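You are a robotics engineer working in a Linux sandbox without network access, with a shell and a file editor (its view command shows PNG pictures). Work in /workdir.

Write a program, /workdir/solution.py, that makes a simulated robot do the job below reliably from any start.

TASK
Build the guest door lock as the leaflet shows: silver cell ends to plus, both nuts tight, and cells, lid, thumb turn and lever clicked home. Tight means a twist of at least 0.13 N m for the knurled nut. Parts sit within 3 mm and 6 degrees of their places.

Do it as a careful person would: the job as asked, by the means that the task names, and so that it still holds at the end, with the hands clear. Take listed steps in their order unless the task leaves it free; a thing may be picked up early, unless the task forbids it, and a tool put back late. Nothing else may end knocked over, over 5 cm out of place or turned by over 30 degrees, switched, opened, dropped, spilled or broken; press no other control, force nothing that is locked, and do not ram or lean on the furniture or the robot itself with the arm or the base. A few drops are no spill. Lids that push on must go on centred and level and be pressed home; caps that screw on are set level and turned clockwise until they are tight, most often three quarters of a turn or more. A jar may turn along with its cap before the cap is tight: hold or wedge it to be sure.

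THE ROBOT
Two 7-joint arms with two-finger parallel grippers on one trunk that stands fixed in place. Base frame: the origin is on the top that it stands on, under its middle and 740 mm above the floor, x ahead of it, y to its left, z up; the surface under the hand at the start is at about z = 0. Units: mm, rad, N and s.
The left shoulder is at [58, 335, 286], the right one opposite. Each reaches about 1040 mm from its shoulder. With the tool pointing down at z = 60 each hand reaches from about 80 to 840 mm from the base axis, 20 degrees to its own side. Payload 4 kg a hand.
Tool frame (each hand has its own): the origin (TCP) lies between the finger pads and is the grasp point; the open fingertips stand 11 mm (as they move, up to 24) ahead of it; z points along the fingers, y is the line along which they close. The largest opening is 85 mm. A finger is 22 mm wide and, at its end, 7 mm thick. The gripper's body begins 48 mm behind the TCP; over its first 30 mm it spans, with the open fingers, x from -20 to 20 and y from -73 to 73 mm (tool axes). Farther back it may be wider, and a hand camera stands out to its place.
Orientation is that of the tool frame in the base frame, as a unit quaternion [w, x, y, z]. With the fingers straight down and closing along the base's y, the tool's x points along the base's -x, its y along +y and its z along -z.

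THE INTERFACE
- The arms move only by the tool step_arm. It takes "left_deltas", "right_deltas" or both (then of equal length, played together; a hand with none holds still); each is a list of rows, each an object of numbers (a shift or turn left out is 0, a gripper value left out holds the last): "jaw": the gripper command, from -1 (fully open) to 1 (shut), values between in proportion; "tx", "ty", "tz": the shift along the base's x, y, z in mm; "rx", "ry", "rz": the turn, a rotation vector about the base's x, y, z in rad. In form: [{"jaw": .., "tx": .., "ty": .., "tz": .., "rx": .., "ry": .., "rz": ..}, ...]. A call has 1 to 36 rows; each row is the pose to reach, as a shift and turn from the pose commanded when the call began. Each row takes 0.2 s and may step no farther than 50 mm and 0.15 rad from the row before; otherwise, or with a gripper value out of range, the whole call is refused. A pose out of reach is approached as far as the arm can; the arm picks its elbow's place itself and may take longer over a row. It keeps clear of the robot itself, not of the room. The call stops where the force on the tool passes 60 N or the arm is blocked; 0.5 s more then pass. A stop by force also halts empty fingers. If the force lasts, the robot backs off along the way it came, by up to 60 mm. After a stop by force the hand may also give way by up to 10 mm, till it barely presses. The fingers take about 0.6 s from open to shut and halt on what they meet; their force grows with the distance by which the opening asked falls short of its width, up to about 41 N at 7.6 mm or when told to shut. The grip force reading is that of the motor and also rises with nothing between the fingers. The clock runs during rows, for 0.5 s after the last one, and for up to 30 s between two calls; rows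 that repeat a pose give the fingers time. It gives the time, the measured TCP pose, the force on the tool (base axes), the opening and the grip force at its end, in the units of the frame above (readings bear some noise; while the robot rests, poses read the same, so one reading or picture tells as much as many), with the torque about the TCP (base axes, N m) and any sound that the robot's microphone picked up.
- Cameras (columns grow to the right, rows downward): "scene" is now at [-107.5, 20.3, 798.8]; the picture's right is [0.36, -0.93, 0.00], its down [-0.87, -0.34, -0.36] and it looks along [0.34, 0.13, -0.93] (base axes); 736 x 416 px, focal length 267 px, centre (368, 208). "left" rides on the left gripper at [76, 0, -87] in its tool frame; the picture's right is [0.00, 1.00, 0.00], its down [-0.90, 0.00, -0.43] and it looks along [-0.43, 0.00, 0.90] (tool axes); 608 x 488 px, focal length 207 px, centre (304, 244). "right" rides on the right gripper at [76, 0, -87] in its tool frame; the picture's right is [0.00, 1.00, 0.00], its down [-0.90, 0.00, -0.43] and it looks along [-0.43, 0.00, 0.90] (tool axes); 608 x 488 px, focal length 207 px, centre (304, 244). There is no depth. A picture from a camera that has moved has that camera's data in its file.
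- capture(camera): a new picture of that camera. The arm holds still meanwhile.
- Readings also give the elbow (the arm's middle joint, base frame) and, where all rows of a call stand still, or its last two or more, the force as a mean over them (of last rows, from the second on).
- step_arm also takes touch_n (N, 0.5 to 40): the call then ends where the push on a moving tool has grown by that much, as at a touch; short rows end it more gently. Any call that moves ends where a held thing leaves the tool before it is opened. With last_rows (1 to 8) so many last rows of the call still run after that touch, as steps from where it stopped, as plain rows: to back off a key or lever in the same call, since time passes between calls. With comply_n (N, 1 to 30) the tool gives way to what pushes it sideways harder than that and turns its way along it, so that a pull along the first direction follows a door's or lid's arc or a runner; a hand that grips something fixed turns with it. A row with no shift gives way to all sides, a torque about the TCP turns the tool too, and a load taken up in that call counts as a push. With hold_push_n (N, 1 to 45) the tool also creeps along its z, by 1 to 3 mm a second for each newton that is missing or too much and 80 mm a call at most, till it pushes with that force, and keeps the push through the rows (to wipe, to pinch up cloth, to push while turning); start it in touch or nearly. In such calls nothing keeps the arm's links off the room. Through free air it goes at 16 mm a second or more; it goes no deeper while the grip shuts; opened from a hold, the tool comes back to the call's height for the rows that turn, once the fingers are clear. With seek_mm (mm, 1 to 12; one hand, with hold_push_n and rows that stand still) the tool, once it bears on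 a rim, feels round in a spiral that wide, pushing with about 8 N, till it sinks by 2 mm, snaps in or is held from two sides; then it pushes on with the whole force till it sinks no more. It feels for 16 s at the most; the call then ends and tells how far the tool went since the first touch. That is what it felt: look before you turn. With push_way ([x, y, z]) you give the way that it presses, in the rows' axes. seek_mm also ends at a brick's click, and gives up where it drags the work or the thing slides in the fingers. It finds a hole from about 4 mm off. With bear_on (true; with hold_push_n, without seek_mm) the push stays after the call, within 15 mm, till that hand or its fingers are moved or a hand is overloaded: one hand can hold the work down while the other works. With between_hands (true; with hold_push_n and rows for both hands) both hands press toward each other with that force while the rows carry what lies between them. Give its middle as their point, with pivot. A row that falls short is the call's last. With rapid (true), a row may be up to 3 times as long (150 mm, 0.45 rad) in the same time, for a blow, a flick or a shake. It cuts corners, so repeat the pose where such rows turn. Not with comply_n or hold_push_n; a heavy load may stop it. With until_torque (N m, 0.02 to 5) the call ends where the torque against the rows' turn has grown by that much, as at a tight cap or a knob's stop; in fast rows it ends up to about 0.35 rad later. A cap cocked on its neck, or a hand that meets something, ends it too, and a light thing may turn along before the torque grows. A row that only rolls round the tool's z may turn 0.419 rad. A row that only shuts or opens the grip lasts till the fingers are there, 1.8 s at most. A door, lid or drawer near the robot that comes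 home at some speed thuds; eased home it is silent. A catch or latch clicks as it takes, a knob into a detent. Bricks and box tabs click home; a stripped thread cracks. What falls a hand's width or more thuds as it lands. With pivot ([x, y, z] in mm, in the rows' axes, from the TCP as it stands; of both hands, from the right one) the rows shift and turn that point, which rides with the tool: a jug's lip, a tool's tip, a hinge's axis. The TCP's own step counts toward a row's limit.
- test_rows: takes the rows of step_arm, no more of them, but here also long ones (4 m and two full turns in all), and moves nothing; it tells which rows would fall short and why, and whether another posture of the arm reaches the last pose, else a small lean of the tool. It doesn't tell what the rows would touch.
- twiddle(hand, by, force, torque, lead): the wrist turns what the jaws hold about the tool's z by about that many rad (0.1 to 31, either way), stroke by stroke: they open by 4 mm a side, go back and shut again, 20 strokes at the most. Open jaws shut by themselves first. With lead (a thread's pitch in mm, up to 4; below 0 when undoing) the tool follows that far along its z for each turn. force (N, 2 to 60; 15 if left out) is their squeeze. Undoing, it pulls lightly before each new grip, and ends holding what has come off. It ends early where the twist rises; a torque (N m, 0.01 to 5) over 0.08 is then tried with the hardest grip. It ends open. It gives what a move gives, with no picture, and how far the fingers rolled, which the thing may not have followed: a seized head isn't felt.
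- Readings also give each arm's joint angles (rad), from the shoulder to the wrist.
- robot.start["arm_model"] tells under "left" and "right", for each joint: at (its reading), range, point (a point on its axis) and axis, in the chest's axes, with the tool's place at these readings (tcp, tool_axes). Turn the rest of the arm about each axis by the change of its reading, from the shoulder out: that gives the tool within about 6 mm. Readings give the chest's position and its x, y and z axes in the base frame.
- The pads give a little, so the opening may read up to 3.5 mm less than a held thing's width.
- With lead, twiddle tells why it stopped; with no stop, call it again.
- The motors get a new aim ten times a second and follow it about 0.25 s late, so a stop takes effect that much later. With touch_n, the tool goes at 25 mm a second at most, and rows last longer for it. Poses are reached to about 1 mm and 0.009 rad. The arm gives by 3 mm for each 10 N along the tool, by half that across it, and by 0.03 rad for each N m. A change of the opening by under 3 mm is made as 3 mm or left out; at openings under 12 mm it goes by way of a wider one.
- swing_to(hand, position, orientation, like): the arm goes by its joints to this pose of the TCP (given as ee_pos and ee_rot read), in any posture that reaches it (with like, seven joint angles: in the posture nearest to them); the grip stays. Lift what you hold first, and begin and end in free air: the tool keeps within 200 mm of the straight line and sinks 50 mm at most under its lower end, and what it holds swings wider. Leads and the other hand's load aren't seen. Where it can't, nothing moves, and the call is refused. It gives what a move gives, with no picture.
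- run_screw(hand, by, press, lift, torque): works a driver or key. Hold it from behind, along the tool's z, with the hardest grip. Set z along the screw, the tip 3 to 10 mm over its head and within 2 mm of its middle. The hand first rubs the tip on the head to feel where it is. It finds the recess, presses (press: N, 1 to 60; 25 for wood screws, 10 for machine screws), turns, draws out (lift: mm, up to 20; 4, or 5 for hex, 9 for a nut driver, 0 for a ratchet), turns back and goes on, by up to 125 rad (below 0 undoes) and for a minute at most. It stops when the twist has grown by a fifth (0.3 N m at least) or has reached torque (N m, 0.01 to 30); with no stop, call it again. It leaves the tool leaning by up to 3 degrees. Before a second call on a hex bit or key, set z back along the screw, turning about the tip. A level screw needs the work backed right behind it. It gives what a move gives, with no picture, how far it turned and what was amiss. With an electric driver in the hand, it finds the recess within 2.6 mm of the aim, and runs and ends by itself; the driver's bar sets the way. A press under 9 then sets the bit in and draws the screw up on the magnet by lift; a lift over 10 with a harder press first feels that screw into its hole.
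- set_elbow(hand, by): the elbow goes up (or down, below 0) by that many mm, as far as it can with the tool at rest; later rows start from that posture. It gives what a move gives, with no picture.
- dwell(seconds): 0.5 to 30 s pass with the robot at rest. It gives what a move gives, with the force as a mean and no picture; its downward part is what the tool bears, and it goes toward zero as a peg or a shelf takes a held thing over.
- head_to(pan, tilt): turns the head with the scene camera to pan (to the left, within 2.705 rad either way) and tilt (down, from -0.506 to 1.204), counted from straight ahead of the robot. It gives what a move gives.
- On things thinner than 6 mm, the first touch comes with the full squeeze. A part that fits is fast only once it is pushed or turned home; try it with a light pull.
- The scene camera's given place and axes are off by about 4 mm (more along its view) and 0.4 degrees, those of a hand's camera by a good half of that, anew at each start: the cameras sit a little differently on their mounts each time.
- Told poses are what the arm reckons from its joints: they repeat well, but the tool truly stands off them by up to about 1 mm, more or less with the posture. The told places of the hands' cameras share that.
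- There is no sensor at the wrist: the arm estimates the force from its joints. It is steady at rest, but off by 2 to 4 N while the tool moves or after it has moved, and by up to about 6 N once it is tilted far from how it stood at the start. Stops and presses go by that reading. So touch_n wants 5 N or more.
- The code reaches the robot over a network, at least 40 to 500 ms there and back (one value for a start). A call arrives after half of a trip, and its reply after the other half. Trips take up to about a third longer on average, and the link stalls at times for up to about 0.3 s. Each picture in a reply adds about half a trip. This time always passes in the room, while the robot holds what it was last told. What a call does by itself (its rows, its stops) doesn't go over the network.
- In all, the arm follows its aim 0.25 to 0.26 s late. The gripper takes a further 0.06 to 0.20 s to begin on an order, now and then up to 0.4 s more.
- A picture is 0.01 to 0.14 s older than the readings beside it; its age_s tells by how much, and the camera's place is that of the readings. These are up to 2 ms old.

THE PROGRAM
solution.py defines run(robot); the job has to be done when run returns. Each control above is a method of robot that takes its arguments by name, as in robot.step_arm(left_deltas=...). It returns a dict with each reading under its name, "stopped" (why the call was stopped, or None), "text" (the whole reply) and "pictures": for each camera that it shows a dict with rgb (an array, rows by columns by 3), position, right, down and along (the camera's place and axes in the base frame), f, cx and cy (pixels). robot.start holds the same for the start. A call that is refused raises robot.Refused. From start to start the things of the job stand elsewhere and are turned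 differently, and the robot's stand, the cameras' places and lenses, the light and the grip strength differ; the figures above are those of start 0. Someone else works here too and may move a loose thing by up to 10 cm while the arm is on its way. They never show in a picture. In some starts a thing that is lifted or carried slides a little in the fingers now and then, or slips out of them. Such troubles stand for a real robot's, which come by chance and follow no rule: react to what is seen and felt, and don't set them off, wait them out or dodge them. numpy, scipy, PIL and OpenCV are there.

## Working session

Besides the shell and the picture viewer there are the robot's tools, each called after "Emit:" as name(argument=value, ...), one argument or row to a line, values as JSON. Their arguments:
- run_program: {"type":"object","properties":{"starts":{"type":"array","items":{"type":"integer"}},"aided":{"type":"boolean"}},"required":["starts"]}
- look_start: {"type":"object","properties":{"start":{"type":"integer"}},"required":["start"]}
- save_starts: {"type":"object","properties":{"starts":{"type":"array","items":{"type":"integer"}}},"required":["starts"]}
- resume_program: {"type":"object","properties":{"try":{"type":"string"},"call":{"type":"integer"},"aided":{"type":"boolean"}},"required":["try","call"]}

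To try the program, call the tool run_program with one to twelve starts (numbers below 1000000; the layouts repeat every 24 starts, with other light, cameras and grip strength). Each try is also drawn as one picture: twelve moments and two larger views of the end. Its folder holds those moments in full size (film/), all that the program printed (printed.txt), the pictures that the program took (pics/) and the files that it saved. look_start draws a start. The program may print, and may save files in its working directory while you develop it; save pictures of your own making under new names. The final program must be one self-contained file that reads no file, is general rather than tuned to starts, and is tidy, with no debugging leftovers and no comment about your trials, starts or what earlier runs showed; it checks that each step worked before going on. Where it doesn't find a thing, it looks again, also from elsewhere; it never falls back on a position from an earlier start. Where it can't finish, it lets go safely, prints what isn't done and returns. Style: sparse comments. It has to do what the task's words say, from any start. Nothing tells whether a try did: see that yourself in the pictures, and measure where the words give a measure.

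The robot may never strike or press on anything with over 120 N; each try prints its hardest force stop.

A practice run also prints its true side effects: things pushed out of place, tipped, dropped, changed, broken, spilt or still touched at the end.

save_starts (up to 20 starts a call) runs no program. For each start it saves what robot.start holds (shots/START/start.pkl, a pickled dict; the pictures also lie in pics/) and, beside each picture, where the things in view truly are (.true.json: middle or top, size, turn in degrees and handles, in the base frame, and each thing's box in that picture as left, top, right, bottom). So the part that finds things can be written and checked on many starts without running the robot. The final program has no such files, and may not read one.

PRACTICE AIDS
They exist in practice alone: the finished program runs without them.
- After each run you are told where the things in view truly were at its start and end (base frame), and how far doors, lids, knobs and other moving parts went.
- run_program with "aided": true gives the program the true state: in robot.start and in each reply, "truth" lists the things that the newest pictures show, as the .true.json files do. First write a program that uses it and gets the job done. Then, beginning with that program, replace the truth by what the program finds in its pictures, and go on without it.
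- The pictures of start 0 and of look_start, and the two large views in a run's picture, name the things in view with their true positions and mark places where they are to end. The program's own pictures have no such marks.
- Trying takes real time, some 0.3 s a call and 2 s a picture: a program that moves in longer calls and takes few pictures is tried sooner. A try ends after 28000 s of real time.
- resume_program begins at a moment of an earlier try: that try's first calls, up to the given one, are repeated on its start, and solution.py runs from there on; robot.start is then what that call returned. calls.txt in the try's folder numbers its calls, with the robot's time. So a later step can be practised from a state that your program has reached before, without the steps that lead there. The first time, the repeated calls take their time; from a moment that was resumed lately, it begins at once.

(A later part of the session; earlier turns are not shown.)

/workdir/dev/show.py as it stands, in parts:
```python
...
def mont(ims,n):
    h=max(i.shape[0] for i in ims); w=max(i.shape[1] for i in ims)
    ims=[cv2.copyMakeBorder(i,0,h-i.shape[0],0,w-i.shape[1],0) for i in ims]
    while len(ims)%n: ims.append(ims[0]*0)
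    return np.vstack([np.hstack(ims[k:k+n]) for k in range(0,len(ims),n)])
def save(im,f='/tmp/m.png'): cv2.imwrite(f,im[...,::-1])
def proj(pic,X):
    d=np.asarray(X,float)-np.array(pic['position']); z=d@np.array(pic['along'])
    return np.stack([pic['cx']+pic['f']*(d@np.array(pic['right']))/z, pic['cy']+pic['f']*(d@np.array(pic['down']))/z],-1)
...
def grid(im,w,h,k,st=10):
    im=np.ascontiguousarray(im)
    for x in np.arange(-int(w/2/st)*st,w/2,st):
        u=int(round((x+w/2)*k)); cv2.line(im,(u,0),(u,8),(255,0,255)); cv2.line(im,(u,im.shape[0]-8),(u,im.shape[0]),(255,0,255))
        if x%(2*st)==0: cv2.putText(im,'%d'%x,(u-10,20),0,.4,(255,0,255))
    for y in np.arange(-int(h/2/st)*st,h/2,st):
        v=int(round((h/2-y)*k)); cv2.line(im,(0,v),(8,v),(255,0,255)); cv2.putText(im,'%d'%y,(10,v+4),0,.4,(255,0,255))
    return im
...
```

```bash
mkdir -p /workdir/src && cd /workdir && cat > src/a_geom.py <<'EOF'
"""Builds the guest door lock. Lengths are in mm; poses are 4 x 4 matrices in the base frame."""
import itertools
from collections import namedtuple

import cv2
import numpy as np
from numpy import pi, radians
from numpy.linalg import inv, norm
from scipy.ndimage import maximum_filter, uniform_filter1d
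from scipy.spatial.transform import Rotation

# ---------------------------------------------------------------- geometry

UP = np.array([0.0, 0.0, 1.0])


def turn(x=0.0, y=0.0, z=0.0):
    pose = np.eye(4)
    pose[:3, :3] = cv2.Rodrigues(np.array([x, y, z], float))[0]
    return pose


def shift(x=0.0, y=0.0, z=0.0):
    pose = np.eye(4)
    pose[:3, 3] = x, y, z
    return pose


def flat(x, y, z, yaw):
    return shift(x, y, z) @ turn(z=yaw)


def apply(pose, points):
    return np.asarray(points, float) @ pose[:3, :3].T + pose[:3, 3]


def rotvec(pose):
    return Rotation.from_matrix(pose[:3, :3]).as_rotvec()


def twist(step):
    return shift(*step[:3]) @ turn(*step[3:])


def untwist(pose):
    return np.r_[pose[:3, 3], rotvec(pose)]


def yaw_of(pose):
    return np.arctan2(pose[1, 0], pose[0, 0])


def wrap(angle, period=2 * pi):
    return (angle + period / 2) % period - period / 2


DOWN = turn(y=pi)
EOF
cat > src/b_shape.py <<'EOF'

# ---------------------------------------------------------------- shapes

# A box, or with an axis a cylinder. Its edges count in a fit with the weight "trust".
Solid = namedtuple('Solid', 'lo hi stuff axis trust')


def box(x, y, z, stuff, axis=None, trust=1.0):
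    """A span is (from, to) or a half width."""
    spans = np.array([s if np.ndim(s) else (-s, s) for s in (x, y, z)], float)
    return Solid(spans.min(1), spans.max(1), stuff, axis, trust)


def post(x, y, radius, z, stuff, trust=1.0):
    return box((x - radius, x + radius), (y - radius, y + radius), z, stuff, 2, trust)


def on(z):
    """The span of a mark on a face at height z."""
    return z, z + 0.05


class Shape:
    def __init__(self, solids, spacing=1.5):
        self.solids = solids
        self.spacing = spacing
        self.lo = np.array([s.lo for s in solids])
        self.hi = np.array([s.hi for s in solids])
        self.stuff = np.array([STUFFS.index(s.stuff) for s in solids])
        self.bulky = (self.hi - self.lo).min(1) > 0.1
        self.low, self.high = self.lo.min(0), self.hi.max(0)
        self.middle, self.radius = (self.low + self.high) / 2, norm(self.high - self.low) / 2

    def cast(self, eye, rays):
        """For unit rays from the eye: how far they go, and the solid and face they meet."""
        best, met = np.full(len(rays), np.inf), np.zeros(len(rays), int)
        faces = np.zeros(len(rays), int)
        rays = np.where(np.abs(rays) < 1e-9, 1e-9, rays)
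        for i, s in enumerate(self.solids):
            a, b = (s.lo - eye) / rays, (s.hi - eye) / rays
            enter, leave = np.minimum(a, b), np.maximum(a, b).min(1)
            face, enter = enter.argmax(1), enter.max(1)
            if s.axis is not None:
                across = [k for k in range(3) if k != s.axis]
                start, way = (eye - (s.lo + s.hi) / 2)[across], rays[:, across]
                radius = (s.hi - s.lo)[across].mean() / 2 - 0.01
                a, b = (way ** 2).sum(1), way @ start
                gap = b * b - a * (start @ start - radius ** 2)
                root = np.sqrt(np.maximum(gap, 0))
                face = np.where((-b - root) / a > enter, 3, face)
                enter = np.maximum(enter, (-b - root) / a)
                leave = np.where(gap > 0, np.minimum(leave, (root - b) / a), -np.inf)
            hit = (enter < leave) & (enter > 0) & (enter < best)
            best[hit], met[hit], faces[hit] = enter[hit], i, face[hit]
        return best, met, faces

    def edges(self, eye):
        """Points on the edges and outlines, with their directions, solids and edge numbers."""
        found = []
        for i, s in enumerate(self.solids):
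            if not s.trust:
                continue
            size, unit = s.hi - s.lo, np.eye(3)
            ends = [(1,) if size[k] < 0.1 else (0, 1) for k in range(3)]
            lines = []
            if s.axis is None:
                for k in range(3):
                    u, v = (k + 1) % 3, (k + 2) % 3
                    lines += [(k, a * unit[u] + b * unit[v]) for a in ends[u] for b in ends[v]]
            else:
                k, u, v = s.axis, (s.axis + 1) % 3, (s.axis + 2) % 3
                angles = np.linspace(0, 2 * pi, max(12, int(pi * size[u] / self.spacing)), False)
                cos, sin = np.cos(angles)[:, None], np.sin(angles)[:, None]
                ring = (1 + cos) / 2 * unit[u] + (1 + sin) / 2 * unit[v]
                found += [(s.lo + (ring + a * unit[k]) * size, cos * unit[v] - sin * unit[u], i)
                          for a in ends[k]]
                off = eye - (s.lo + s.hi) / 2
                spread = np.arccos(min(1.0, size[u] / 2 / (np.hypot(off[u], off[v]) + 1e-9)))
                for a in np.arctan2(off[v], off[u]) + np.array([-spread, spread]):
                    lines.append((k, (1 + np.cos(a)) / 2 * unit[u] + (1 + np.sin(a)) / 2 * unit[v]))
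            for k, corner in lines:
                if size[k] > 2.5:
                    count = int(np.clip(size[k] / self.spacing, 2, 50))
                    along = np.linspace(1, size[k] - 1, count)[:, None] * unit[k]
                    found.append((s.lo + corner * size + along, np.tile(unit[k], (count, 1)), i))
        counts = [len(f[0]) for f in found]
        return (np.vstack([f[0] for f in found]), np.vstack([f[1] for f in found]),
                np.repeat([f[2] for f in found], counts), np.repeat(np.arange(len(found)), counts))

    def distance(self, points):
        """How far the points are from the shape; below 0 inside it."""
        best = np.full(len(points), np.inf)
        for s in itertools.compress(self.solids, self.bulky):
            off, half = np.abs(points - (s.lo + s.hi) / 2), (s.hi - s.lo) / 2
            if s.axis is None:
                out = off - half
            else:
                u, v = (s.axis + 1) % 3, (s.axis + 2) % 3
                out = np.c_[np.hypot(off[:, u], off[:, v]) - half[u], off[:, s.axis] - half[s.axis]]
            best = np.minimum(best, norm(np.maximum(out, 0), axis=1) + np.minimum(out.max(1), 0))
        return best


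class Thing:
    def __init__(self, kind, pose, shape=None):
        self.kind, self.pose, self.shape = kind, pose, shape or SHAPES[kind]

    @property
    def middle(self):
        return apply(self.pose, self.shape.middle)
EOF
cat > src/c_models.py <<'EOF'

STUFFS = ['table', 'door', 'wood', 'brass', 'steel', 'black', 'grey', 'green', 'blue', 'red', 'white']
TOP = 60.0
PLATE = 63.0
SHAPES = {
    'door': Shape([
        box(190, 65, (20, TOP), 'door'),
        box(156, 25, (TOP, PLATE), 'steel'),
        box((93, 151), (39, 56), on(TOP), 'white'),
        box((-109.5, -100.5), 4.5, on(PLATE), 'black'),
        box((-63.5, -56.5), 3.5, on(PLATE), 'black'),
        post(-39, 14.5, 4, (PLATE, PLATE + 4), 'brass'), post(-39, -14.5, 4, (PLATE, PLATE + 4), 'brass'),
        post(-6, 7.5, 4, (PLATE, PLATE + 4), 'brass'), post(-6, -14.5, 4, (PLATE, PLATE + 4), 'brass'),
        post(-145, 0, 4, (PLATE, PLATE + 23), 'steel'), post(16, 0, 4, (PLATE, PLATE + 23), 'steel'),
        post(-145, 0, 2.5, (PLATE + 23, PLATE + 35), 'steel'), post(16, 0, 2.5, (PLATE + 23, PLATE + 35), 'steel'),
    ]),
}
EOF
cat > src/d_view.py <<'EOF'

# ---------------------------------------------------------------- pictures

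MOUNT = shift(75.8, 0, -86.8) @ turn(y=-np.arcsin(0.43)) @ turn(z=pi / 2)


class View:
    def __init__(self, picture, arm=None):
        self.arm = arm
        self.f, self.centre = picture['f'], np.array([picture['cx'], picture['cy']]) - 0.5
        self.rgb = cv2.GaussianBlur(picture['rgb'][..., :3].astype(np.float32), (0, 0), 0.6)
        self.size = np.array(self.rgb.shape[1::-1])
        self.told = np.eye(4)
        self.told[:3] = np.array([picture[k] for k in ('right', 'down', 'along', 'position')]).T
        if arm:
            self.hand = Thing('hand', arm.tool, gripper(arm.opening))

    @property
    def pose(self):
        return self.hand.pose @ self.arm.mount if self.arm else self.told

    def project(self, points):
        local = apply(inv(self.pose), points)
        depth = np.maximum(local[..., 2:], 1e-3)
        return self.centre + self.f * local[..., :2] / depth, depth[..., 0]

    def rays(self, pixels):
        rays = np.c_[(pixels - self.centre) / self.f, np.ones(len(pixels))] @ self.pose[:3, :3].T
        return rays / norm(rays, axis=1)[:, None]

    def inside(self, pixels, border=3):
        return ((pixels > border) & (pixels < self.size - 1 - border)).all(-1)

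    def cast(self, pixels, things):
        """What the things should show at these pixels: range, stuff and a number for the face."""
        eye, rays = self.pose[:3, 3], self.rays(pixels)
        best = np.where(rays[:, 2] < 0, eye[2] / np.maximum(-rays[:, 2], 1e-6), 1e6)
        stuff, label = np.zeros(len(rays), int), np.full(len(rays), -1)
        for n, thing in enumerate(things):
            off = thing.middle - eye
            near = np.flatnonzero(off @ off - (rays @ off) ** 2 < thing.shape.radius ** 2)
            if len(near):
                back = inv(thing.pose)
                far, met, face = thing.shape.cast(apply(back, eye), rays[near] @ back[:3, :3].T)
                hit = far < best[near]
                near = near[hit]
                best[near], stuff[near] = far[hit], thing.shape.stuff[met[hit]]
                label[near] = n * 1000 + stuff[near] * 4 + face[hit]
        return best, stuff, label

    def across(self, points, ways):
        """Pixels of edge points, the edges' normals in the picture, and pixels per mm along the edge."""
        pixels = self.project(points)[0]
        along = (self.project(points + 0.1 * ways)[0] - pixels) * 10
        length = norm(along, axis=1) + 1e-9
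        return pixels, np.c_[-along[:, 1], along[:, 0]] / length[:, None], length


def sample(image, pixels):
    pixels = pixels.astype(np.float32)
    return cv2.remap(image, pixels[..., 0], pixels[..., 1], cv2.INTER_LINEAR, borderMode=cv2.BORDER_REPLICATE)


class Outline:
    """The edges of a thing that a view should show."""

    def __init__(self, thing, view, others):
        self.thing, self.view = thing, view
        eye = view.pose[:3, 3]
        points, ways, solid, edge = thing.shape.edges(apply(inv(thing.pose), eye))
        world = apply(thing.pose, points)
        pixels, normal, length = view.across(world, ways @ thing.pose[:3, :3].T)
        keep = np.flatnonzero(view.inside(pixels) & (length > 0.15))
        pixels, normal = pixels[keep], normal[keep]
        things = [thing] + [t for t in others + ([view.hand] if view.arm else []) if t is not thing]
        probes = pixels + np.array([0, -0.3, 0.3, -2, 2])[:, None, None] * normal
        far, stuff, label = (a.reshape(5, -1) for a in view.cast(probes.reshape(-1, 2), things))
        reach = norm(world[keep] - eye, axis=1)
        seen = (far[0] > reach - 0.5) & ((label[1] != label[2]) | (np.abs(far[1] - far[2]) > 3))
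        seen &= ((label[3:] // 1000 <= 0) | (far[3:] > reach - 3)).all(0)
        lone = (label[1] == label[3]) & (label[2] == label[4])
        weight = np.array([s.trust for s in thing.shape.solids])[solid[keep]]
        weight *= np.where(lone, 1, 0.15) * np.where(stuff[1] == stuff[2], 0.4, 1)
        weight *= np.where(world[keep, 2] < 0.7, 0.3, 1) * np.minimum(1, length[keep] * thing.shape.spacing / 1.5)
        keep = keep[seen]
        self.points, self.ways, self.solid, self.edge = points[keep], ways[keep], solid[keep], edge[keep]
        self.weight, self.sides = weight[seen], stuff[1:3, seen]

    def measure(self, reach):
        """Looks up to reach pixels to either side: offsets, their weights and their slopes per mm."""
        view, pose = self.view, self.thing.pose
        world = apply(pose, self.points)
        pixels, normal, _ = view.across(world, self.ways @ pose[:3, :3].T)
        steps = np.arange(-reach - 1, reach + 1.01, 0.5)
        profile = sample(view.rgb, pixels[:, None] + steps[:, None] * normal[:, None])
        slope = profile[:, 2:] - profile[:, :-2]
        for lag in (1, -1):
            slope = slope + 0.5 * np.roll(slope, lag, 0) * (np.roll(self.edge, lag) == self.edge)[:, None, None]
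        strength = norm(slope, axis=2) / 2.25
        left, mid, right = strength[:, :-2], strength[:, 1:-1], strength[:, 2:]
        steps = steps[2:-2]
        merit = (mid >= left) * (mid > right) * mid / (mid + 25) / (1 + (steps / reach) ** 2 * 2)
        rows, best = np.arange(len(mid)), merit.argmax(1)
        left, mid, right = left[rows, best], mid[rows, best], right[rows, best]
        offset = steps[best] + 0.25 * np.clip((right - left) / (2 * mid - left - right + 1e-6), -1, 1)
        clear = (merit[rows, best] > 0) * mid ** 2 / (mid ** 2 + 100)
        camera = view.pose
        depth = (world - camera[:3, 3]) @ camera[:3, 2]
        gain = np.c_[normal * view.f, -((pixels - view.centre) * normal).sum(1)] / depth[:, None]
        return world, offset, clear, gain @ camera[:3, :3].T


def jacobian(frame, points, gain):
    """Pixel offsets per twist of the points in that frame."""
    axes = frame[:3, :3]
    return np.c_[gain @ axes, np.cross(points - frame[:3, 3], gain) @ axes]


def robust(offset, reach):
    return 1 / (1 + (offset / (0.3 * reach)) ** 2) ** 2
EOF
cat > src/c2_grip.py <<'EOF'


def tip_reach(opening):
    """How far the fingertips stand ahead of the TCP."""
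    return float(np.interp(opening, [0, 8, 21, 42, 64, 85], [24.4, 24.7, 24.5, 22.6, 18.3, 11.2]))


def gripper(opening):
    half, tip = opening / 2, tip_reach(opening)
    solids = [box(20, 42, (-103, -48), 'black', trust=0)]
    for s in (-1, 1):
        solids += [box(11, (s * half, s * (half + 6.7)), (tip - 37.5, tip), 'black'),
                   box(9, (s * (half + 6), s * (half + 13)), (tip - 40, tip - 6), 'black', trust=0),
                   box(14.5, (s * (half + 1), s * (half + 20)), (tip - 50, tip - 36), 'black', trust=0),
                   box(14.5, (s * (half + 10), s * (half + 35)), (tip - 62, tip - 44), 'black', trust=0),
                   box(19.5, (s * (half / 2 + 1), s * (half / 2 + 47)), (-62, tip - 56), 'black', trust=0),
                   box(19.5, (s * 10, s * 72), (-90, -55), 'black', trust=0)]
    return Shape(solids)
EOF
cat > dev/lib.py <<'EOF'
import glob, sys, pickle, json
sys.path.insert(0,'/workdir/dev')
for _f in sorted(glob.glob('/workdir/src/*.py')):
    exec(compile(open(_f).read(),_f,'exec'))
from show import mont, save
np.set_printoptions(precision=2,suppress=True,linewidth=170)
def quat(q,p):
    T=np.eye(4); T[:3,:3]=Rotation.from_quat([*q[1:],q[0]]).as_matrix(); T[:3,3]=p; return T
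class FakeArm:
    def __init__(s): s.mount=MOUNT.copy(); s.opening=85.1
def overlay(view,things,others=None,X=None,r=None,out=500,gamma=1):
    if X is None: X=things[0].middle; r=r or things[0].shape.radius*1.15
    uv,z=view.project(X); k=out/(2*r*view.f/z)
    M=np.array([[k,0,out/2-k*uv[0]],[0,k,out/2-k*uv[1]]])
    im=cv2.warpAffine((255*(view.rgb/255)**gamma).astype('u1'),M,(out,out),flags=cv2.INTER_CUBIC)
    for t in things:
        o=Outline(t,view,others if others is not None else things)
        if not len(o.points): continue
        p=view.project(apply(t.pose,o.points))[0]@M[:,:2].T+M[:,2]
        for q,w in zip(p,o.weight): cv2.circle(im,(int(q[0]*8),int(q[1]*8)),7,(255,0,255) if w>.3 else (0,255,255),-1,cv2.LINE_AA,3)
    return im
def metrology(thing,views,others=[],free=True,cam=False,sig=1.0,lock=(),reaches=(5,4,3,2,2,1.5,1.5,1.5,1.5),vs=(.3,.001),pose_sig=(50,50,1e-3,1e-5,1e-5,1)):
    """fit pose, solids' spans, camera mount and small per-view offsets"""
    sh=thing.shape; n=len(sh.solids); lo0,hi0=sh.lo.copy(),sh.hi.copy(); arm=views[0].arm
    base=[v.hand.pose.copy() for v in views]; pose0=thing.pose.copy()
    N=12+6*n+6*len(views)
    for it,reach in enumerate(reaches):
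        sh=thing.shape; H=np.zeros((N,N)); g=np.zeros(N); rs=[]
        for vi,v in enumerate(views):
            o=Outline(thing,v,others)
            if len(o.points)<3: continue
            X,off,cl,gain=o.measure(reach); w=o.weight*cl*robust(off,reach)/.3**2
            J=np.zeros((len(X),N)); J[:,:6]=jacobian(thing.pose,X,gain); J[:,6:12]=-jacobian(v.pose,X,gain)
            J[:,12+6*n+6*vi:18+6*n+6*vi]=-jacobian(v.hand.pose,X,gain)
            u=(o.points-sh.lo[o.solid])/(sh.hi-sh.lo)[o.solid]; gl=gain@thing.pose[:3,:3]
            for k in range(3):
                J[np.arange(len(X)),12+6*o.solid+k]=gl[:,k]*(1-u[:,k]); J[np.arange(len(X)),15+6*o.solid+k]=gl[:,k]*u[:,k]
            H+=J.T@(J*w[:,None]); g+=J.T@(w*off); rs.append(np.sqrt((w*off**2).sum()/w.sum()))
        s=sig if free and it>=2 else 1e-4
        S=np.r_[pose_sig,np.array([3,3,3,.006,.006,.006])*(1 if cam else 1e-5),np.full(6*n,s),np.tile(np.repeat(vs,3),len(views))]
        for i,k in lock: S[12+6*i+k]=1e-4
        x=np.r_[untwist(inv(pose0)@thing.pose),untwist(inv(MOUNT)@arm.mount)*cam,np.c_[sh.lo-lo0,sh.hi-hi0].ravel(),np.ravel([untwist(inv(b)@v.hand.pose) for b,v in zip(base,views)])]
        H+=np.diag(1/S**2); g-=x/S**2
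        def tie(d):
            r=np.zeros(N)
            for k,c in d.items(): r[k]=c
            H[:]+=np.outer(r,r)*1e6
        for i,so in enumerate(sh.solids):
            b=12+6*i
            for k in range(3):
                if so.hi[k]-so.lo[k]<.1: tie({b+k:1,b+3+k:-1})
            if so.axis is not None:
                u,v=(so.axis+1)%3,(so.axis+2)%3; tie({b+u:1,b+3+u:-1,b+v:-1,b+3+v:1})
        d=np.linalg.solve(H,g)
        thing.pose=thing.pose@twist(d[:6]); arm.mount=arm.mount@twist(d[6:12])
        thing.shape=Shape([so._replace(lo=so.lo+d[12+6*i:15+6*i],hi=so.hi+d[15+6*i:18+6*i]) for i,so in enumerate(sh.solids)],sh.spacing)
        for vi,v in enumerate(views): v.hand.pose=v.hand.pose@twist(d[12+6*n+6*vi:18+6*n+6*vi])
    print(thing.kind,'pose',thing.pose[:3,3],np.degrees(rotvec(thing.pose)),'rms',np.array(rs))
    if cam: print('mount',untwist(inv(MOUNT)@arm.mount)*[1,1,1,1e3,1e3,1e3])
    if free:
        for so in thing.shape.solids:
            if so.trust: print('  %-6s'%so.stuff,'c',(so.lo+so.hi)[:2]/2,'half',(so.hi-so.lo)[:2]/2,'z',np.r_[so.lo[2],so.hi[2]])
    return np.array([untwist(inv(b)@v.hand.pose)*[1,1,1,1e3,1e3,1e3] for b,v in zip(base,views)])
def load5():
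    L=pickle.load(open('/workdir/runs/005_start0/log.pkl','rb')); arms={'left':FakeArm(),'right':FakeArm()}; V=[]
    for l in L:
        a=arms[l['h']]; a.tool=quat(l['rot'],l['pos']); V.append(View(l['pic'],a))
    return V,arms
EOF
python3 - <<'EOF'
import sys; sys.path.insert(0,'dev')
from lib import *
V,arms=load5()
d=Thing('door',flat(297,54,0,-pi/2))
metrology(d,V[:4],free=False,cam=True,reaches=(8,6,4,3,2,2))
print(metrology(d,V[:16],cam=True,sig=1,lock=[(0,2)]))
save(mont([overlay(V[i],[d],X=apply(d.pose,[x,0,60]),r=70,out=640) for i,x in ((5,-110),(4,-10),(7,-10),(6,-110),(12,110),(14,120))],3))
EOF
```

```text
door pose [297.68  53.31  -0.  ] [ -0.    -0.   -89.86] rms [0.34 0.32 0.36 0.32]
mount [ 1.12 -0.18 -1.35  1.65 -6.06 -3.55]
door pose [297.55  52.5    0.  ] [ -0.    -0.   -89.98] rms [0.24 0.24 0.23 0.25 0.19 0.19 0.23 0.31 0.21 0.19 0.14 0.19 0.14 0.19 0.14 0.18]
mount [ 0.58 -1.05 -0.91 -1.31 -4.78 -5.41]
  door   c [0.29 0.16] half [187.75  63.91] z [20.   62.05]
  steel  c [-0.13 -0.18] half [154.5   24.67] z [60.   64.29]
  white  c [122.   47.5] half [29.   8.5] z [60.   60.05]
  black  c [-105.   -0.] half [4.5 4.5] z [63.   63.05]
  black  c [-60.  -0.] half [3.5 3.5] z [63.   63.05]
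  brass  c [-38.47  14.62] half [3.47 3.47] z [63.   66.55]
  brass  c [-38.83 -14.2 ] half [3.74 3.74] z [63.   66.71]
  brass  c [-6.17  7.27] half [3.52 3.52] z [63.   67.14]
  brass  c [ -5.8  -14.25] half [3.46 3.46] z [63.   66.44]
  steel  c [-145.2     0.11] half [3.94 3.94] z [63.   84.41]
  steel  c [15.91 -0.06] half [4.02 4.02] z [63.  85.8]
  steel  c [-145.44   -0.48] half [2.24 2.24] z [86.03 98.58]
  steel  c [15.85 -0.  ] half [2.28 2.28] z [85.45 97.41]
[[ 0.51  0.05 -0.04  0.88  0.09  2.2 ]
 [-0.19  0.44  0.03  0.05  0.03 -0.21]
 [-0.31 -0.03 -0.72 -0.48  0.03  3.89]
 [-0.11 -0.36  0.31 -0.04  1.46  2.75]
 [-0.35 -0.34 -1.11  0.29 -1.   -0.54]
 [-0.39  0.29  0.04 -0.27  0.38 -0.78]
 [-0.19  0.37 -0.79 -0.64  0.05 -1.05]
 [-0.27  0.11  0.02  2.96  0.35 -0.81]
 [ 0.42  0.17 -1.01 -1.13  0.46 -0.85]
 [ 0.57  0.07  0.96  0.4  -0.52  0.78]
 [-0.52 -0.2   0.63  0.59 -0.62  0.34]
 [ 0.2   0.25  0.35 -0.12 -0.54 -0.56]
 [ 1.1   0.35  0.01 -0.19  0.26 -2.42]
 [-0.07 -0.57  0.21 -1.69 -0.36 -0.44]
 [ 0.43  0.06  0.92  0.08 -0.02 -0.4 ]
 [-0.8  -0.65  0.18 -0.51 -0.12 -1.97]]
```

View /tmp/m.png

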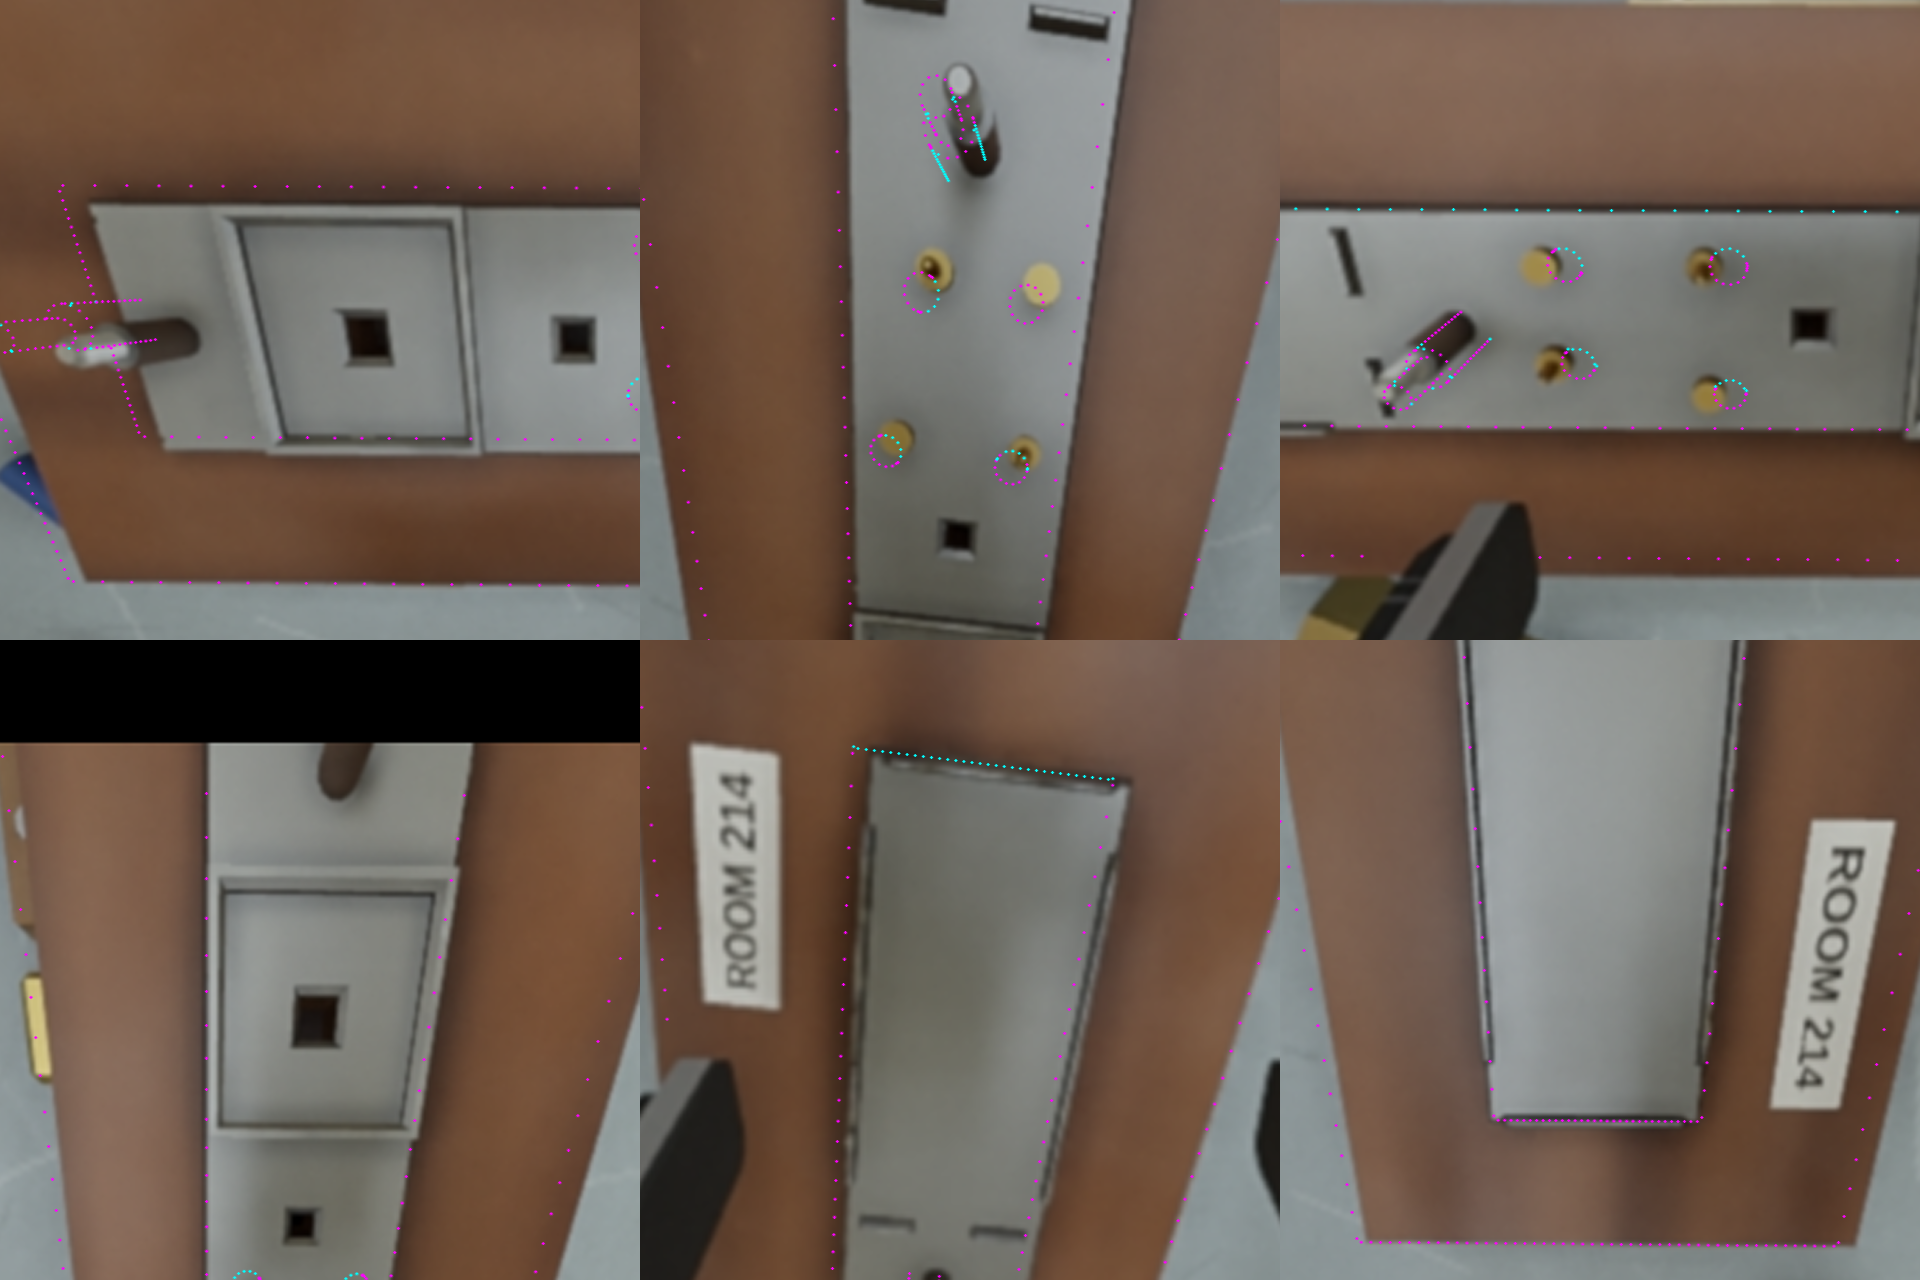

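```bash
cd /workdir; cat > dev/ba.py <<'EOF'
from lib import *
from scipy.optimize import least_squares
V,arms=load5()
D=flat(297.5,53,0,-pi/2)
def orth(v,c,z,r,k=6):
    g=(np.arange(int(2*r*k))+.5)/k-r; X,Y=np.meshgrid(g+c[0],g+c[1]); P=apply(D,np.stack([X,Y,X*0+z],-1))
    uv=v.project(P)[0]; return sample(v.rgb,uv),uv,v.inside(uv).all() and uv[...,1].max()<275
F={'h1':(-101,0,'dark',12),'h2':(-57,0,'dark',12),'p1':(-37,14,'brass',10),'p2':(-4,-14,'brass',10),'lab':(121,47,'white',0)}
obs=[]
for i,v in enumerate(V[:16]):
    for j,(n,(x,y,t,r)) in enumerate(F.items()):
        if t=='white': continue
        im,uv,ok=orth(v,(x,y),69,r)
        if not ok: continue
        if t=='dark': m=im.mean(2)<.45*np.median(im)
        else: m=(im[...,0]-im[...,2])>.6*(im[...,0]-im[...,2])[20:-20,20:-20].max()
        k,lab,st,c=cv2.connectedComponentsWithStats(m.astype('u1'))
        if k<2: continue
        b=1+np.argmin(norm(c[1:]-r*6,axis=1)+1000*(st[1:,4]<200))
        obs.append((i,j,uv[lab==b].mean(0)))
def res(x):
    arms['right'].mount=MOUNT@twist(x[:6]); P=apply(D,x[6:].reshape(-1,3))
    return np.r_[np.concatenate([V[i].project(P[j])[0]-u for i,j,u in obs]),x[:3]/3,x[3:6]/.005]
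x0=np.r_[np.zeros(6),np.ravel([(f[0],f[1],68) for f in list(F.values())[:4]])]
r=least_squares(res,x0,loss='soft_l1',x_scale=np.r_[1,1,1,.003,.003,.003,np.ones(12)]); print(r.x[:6]*[1,1,1,1e3,1e3,1e3],r.x[6:].reshape(-1,3)); print(np.abs(r.fun).mean(),len(obs)); res(r.x)
ims=[]
for i in (5,7,10):
    g=(np.arange(1800)+.5)/4.5-200; h=75-(np.arange(675)+.5)/4.5; X,Y=np.meshgrid(g,h)
    from show import grid
    ims.append(grid(sample(V[i].rgb,V[i].project(apply(D,np.stack([X,Y,X*0+r.x[8]],-1)))[0]).astype('u1'),400,150,4.5))
save(mont(ims[:3],1))
EOF
cd dev; python3 ba.py
```

```text
[-1.15 -1.6  -0.57  0.98  0.82 -4.81] [[-98.41  -2.2   65.77]
 [-54.69  -2.2   65.3 ]
 [-32.95  11.9   70.34]
 [ -0.97 -16.06  70.13]]
0.21980859759191443 39
```

View /tmp/m.png

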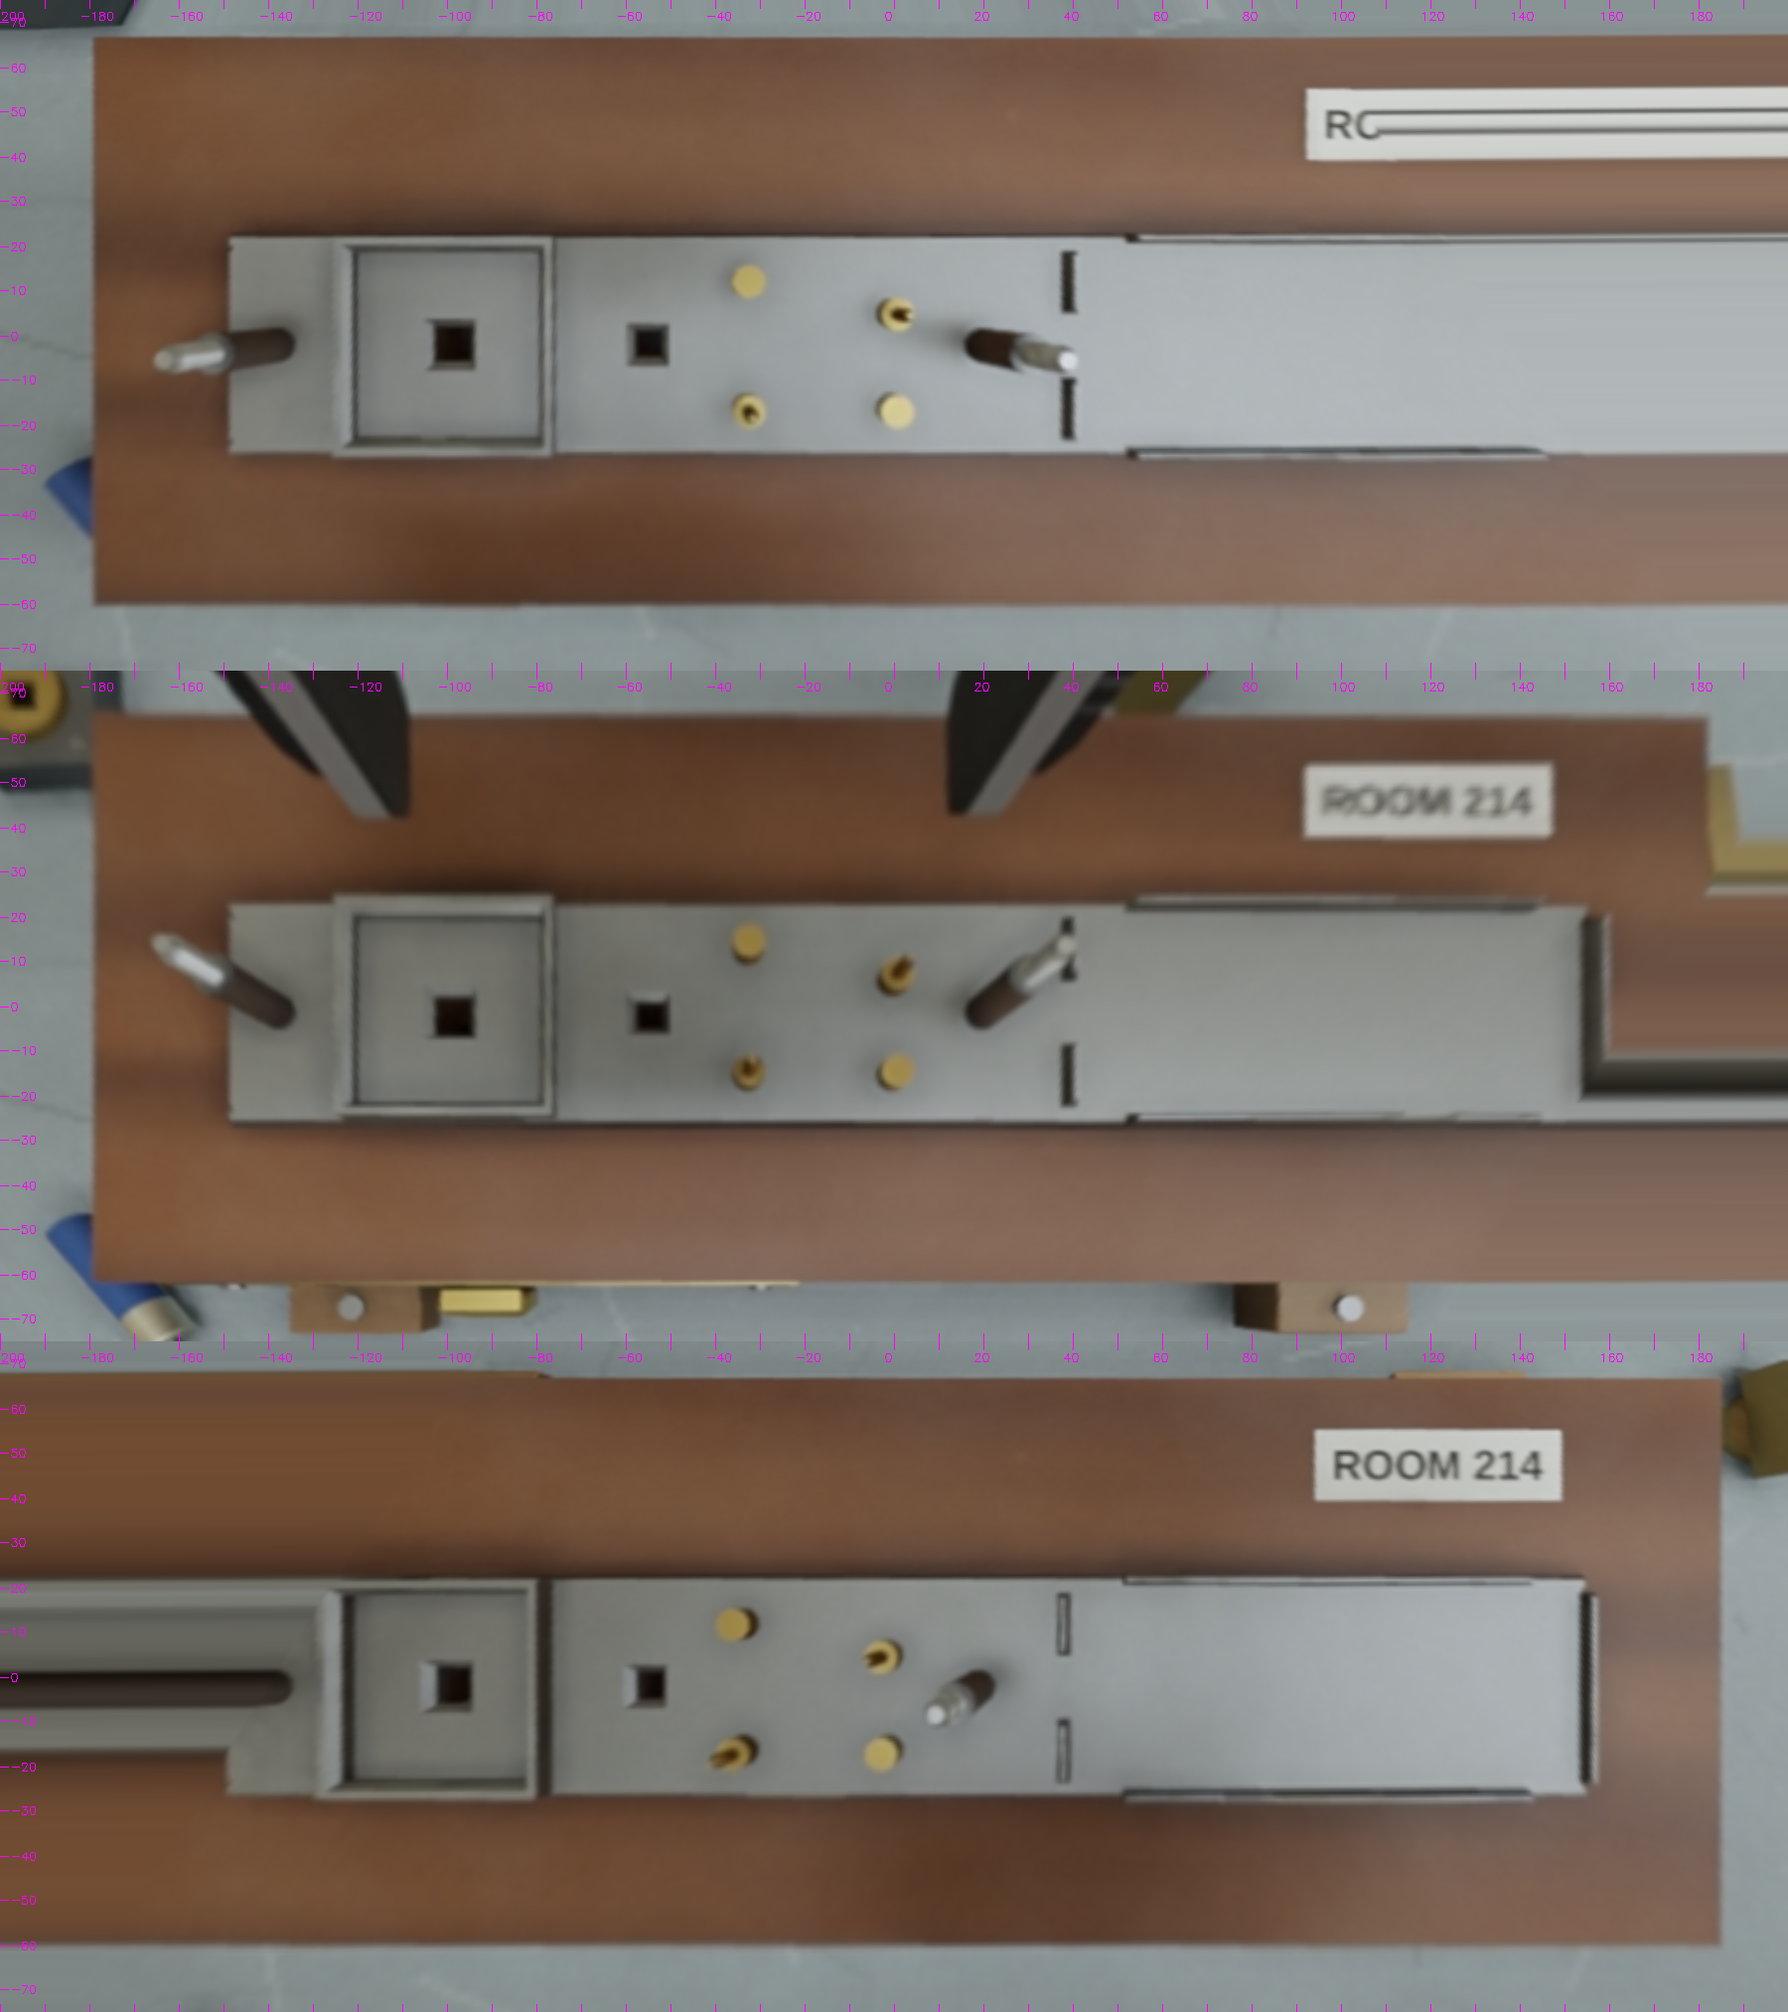

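```bash
cd /workdir; python3 - <<'EOF'
import re
s=open('dev/lib.py').read()
s=s.replace("        d=np.linalg.solve(H,g)","""        zs=[(12+6*i+2+3*e,(lo0,hi0)[e][i,2]) for i in range(n) for e in (0,1)]
        for (a,za),(b,zb) in itertools.combinations(zs,2):
            if abs(za-zb)<1e-6: tie({a:1,b:-1})
        if fingers:
            for v in views:
                o=Outline(v.hand,v,[]); X,off,cl,gain=o.measure(reach); w=o.weight*cl*robust(off,reach)/.3**2*fingers
                J=-jacobian(v.pose,X,gain); H[6:12,6:12]+=J.T@(J*w[:,None]); g[6:12]+=J.T@(w*off)
        d=np.linalg.solve(H,g)""").replace("cam=False,","cam=False,fingers=0,")
open('dev/lib.py','w').write(s)
EOF
cat > src/c_models.py <<'EOF'

STUFFS = ['table', 'door', 'wood', 'brass', 'steel', 'black', 'grey', 'green', 'blue', 'red', 'white']
TOP = 63.5
PLATE = 66.0
SHAPES = {
    'door': Shape([
        box(184, (-59, 69), (20, TOP), 'door'),
        box(152, 24.3, (TOP, PLATE), 'steel'),
        box((90, 146), (41.5, 57.5), on(TOP), 'white'),
        box((-105.9, -96.9), 4.5, on(PLATE), 'black'),
        box((-61.2, -54.2), 3.5, on(PLATE), 'black'),
        post(-36, 14, 3.5, (PLATE, PLATE + 4), 'brass'), post(-36, -14, 3.5, (PLATE, PLATE + 4), 'brass'),
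        post(-4, 7, 3.5, (PLATE, PLATE + 4), 'brass'), post(-4, -14, 3.5, (PLATE, PLATE + 4), 'brass'),
        post(-36, -14, 1.5, (PLATE + 4, PLATE + 10), 'brass'), post(-4, 7, 1.5, (PLATE + 4, PLATE + 10), 'brass'),
        post(-140.5, 0, 3.5, (PLATE, PLATE + 21), 'steel'), post(16.5, 0, 3.5, (PLATE, PLATE + 21), 'steel'),
        post(-140.5, 0, 2.2, (PLATE + 21, PLATE + 33), 'steel'), post(16.5, 0, 2.2, (PLATE + 21, PLATE + 33), 'steel'),
    ]),
}
EOF
cd dev; python3 - <<'EOF'
from lib import *
V,arms=load5()
arms['right'].mount=MOUNT@twist([-1.15,-1.6,-.57,.001,.0008,-.0048])
d=Thing('door',flat(297.5-2.2,53-3,0,-pi/2))
metrology(d,V[:16],cam=True,sig=1,lock=[(0,2)],reaches=(3,3,3,2,2,1.5,1.5,1.5,1.5))
a=arms['right']
L=pickle.load(open('/workdir/runs/006_start0/log.pkl','rb')); ims=[]
for l in L[1:7]:
    a.tool=quat(l['last']['right_ee_rot'],l['last']['right_ee_pos']); a.opening=l['last']['right_opening']; v=View(l['pic'],a)
    o=Outline(v.hand,v,[]); X,off,cl,gain=o.measure(3); w=o.weight*cl*robust(off,3)
    J=jacobian(v.hand.pose,X,gain)[:,:3]; print(a.opening,np.linalg.solve(J.T@(J*w[:,None])+np.eye(3)*.01,J.T@(w*off)))
    if a.opening>80 or 15<a.opening<50: ims.append(overlay(v,[v.hand],X=apply(a.tool,[0,a.opening/2*.8,10]),r=28,out=640,gamma=.6))
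save(mont([overlay(V[i],[d],X=apply(d.pose,[x,0,66]),r=50,out=640) for i,x in ((5,-110),(4,-10),(7,-10))]+ims,3))
EOF
```

```text
door pose [295.33  49.6    0.  ] [  0.     0.   -90.05] rms [0.18 0.16 0.17 0.17 0.14 0.16 0.15 0.18 0.18 0.16 0.17 0.16 0.17 0.17 0.13 0.17]
mount [-1.08 -2.1  -0.14 -0.22  0.31 -5.11]
  door   c [-0.35  5.06] half [184.81  64.87] z [20.   62.38]
  steel  c [0.29 0.1 ] half [151.26  23.87] z [62.38 66.61]
  white  c [119.7   50.15] half [28.25  8.2 ] z [62.39 62.44]
  black  c [-101.04   -0.68] half [4.32 4.79] z [66.61 66.66]
  black  c [-57.22  -0.81] half [3.49 3.66] z [66.61 66.66]
  brass  c [-36.33  14.06] half [3.39 3.39] z [66.61 70.3 ]
  brass  c [-36.28 -13.93] half [3.39 3.39] z [66.61 70.3 ]
  brass  c [-4.36  7.1 ] half [3.47 3.47] z [66.61 70.3 ]
  brass  c [ -4.31 -13.91] half [3.41 3.41] z [66.61 70.3 ]
  brass  c [-36.43 -13.88] half [1.47 1.47] z [70.3  74.92]
  brass  c [-4.35  7.13] half [1.43 1.43] z [70.3  74.92]
  steel  c [-140.29    0.13] half [3.86 3.86] z [66.61 86.63]
  steel  c [15.69  0.08] half [3.82 3.82] z [66.61 86.63]
  steel  c [-140.27   -0.31] half [1.86 1.86] z [86.63 98.81]
  steel  c [16.44  0.21] half [2.17 2.17] z [86.63 98.81]
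85.1 [ 0.28  0.11 -1.39]
64.1 [ 0.29  0.1  -1.61]
42.0 [ 0.55  0.08 -1.78]
21.3 [ 0.32  0.08 -0.84]
8.4 [ 0.7   0.12 -0.8 ]
0.0 [-0.41  0.19  1.08]
```

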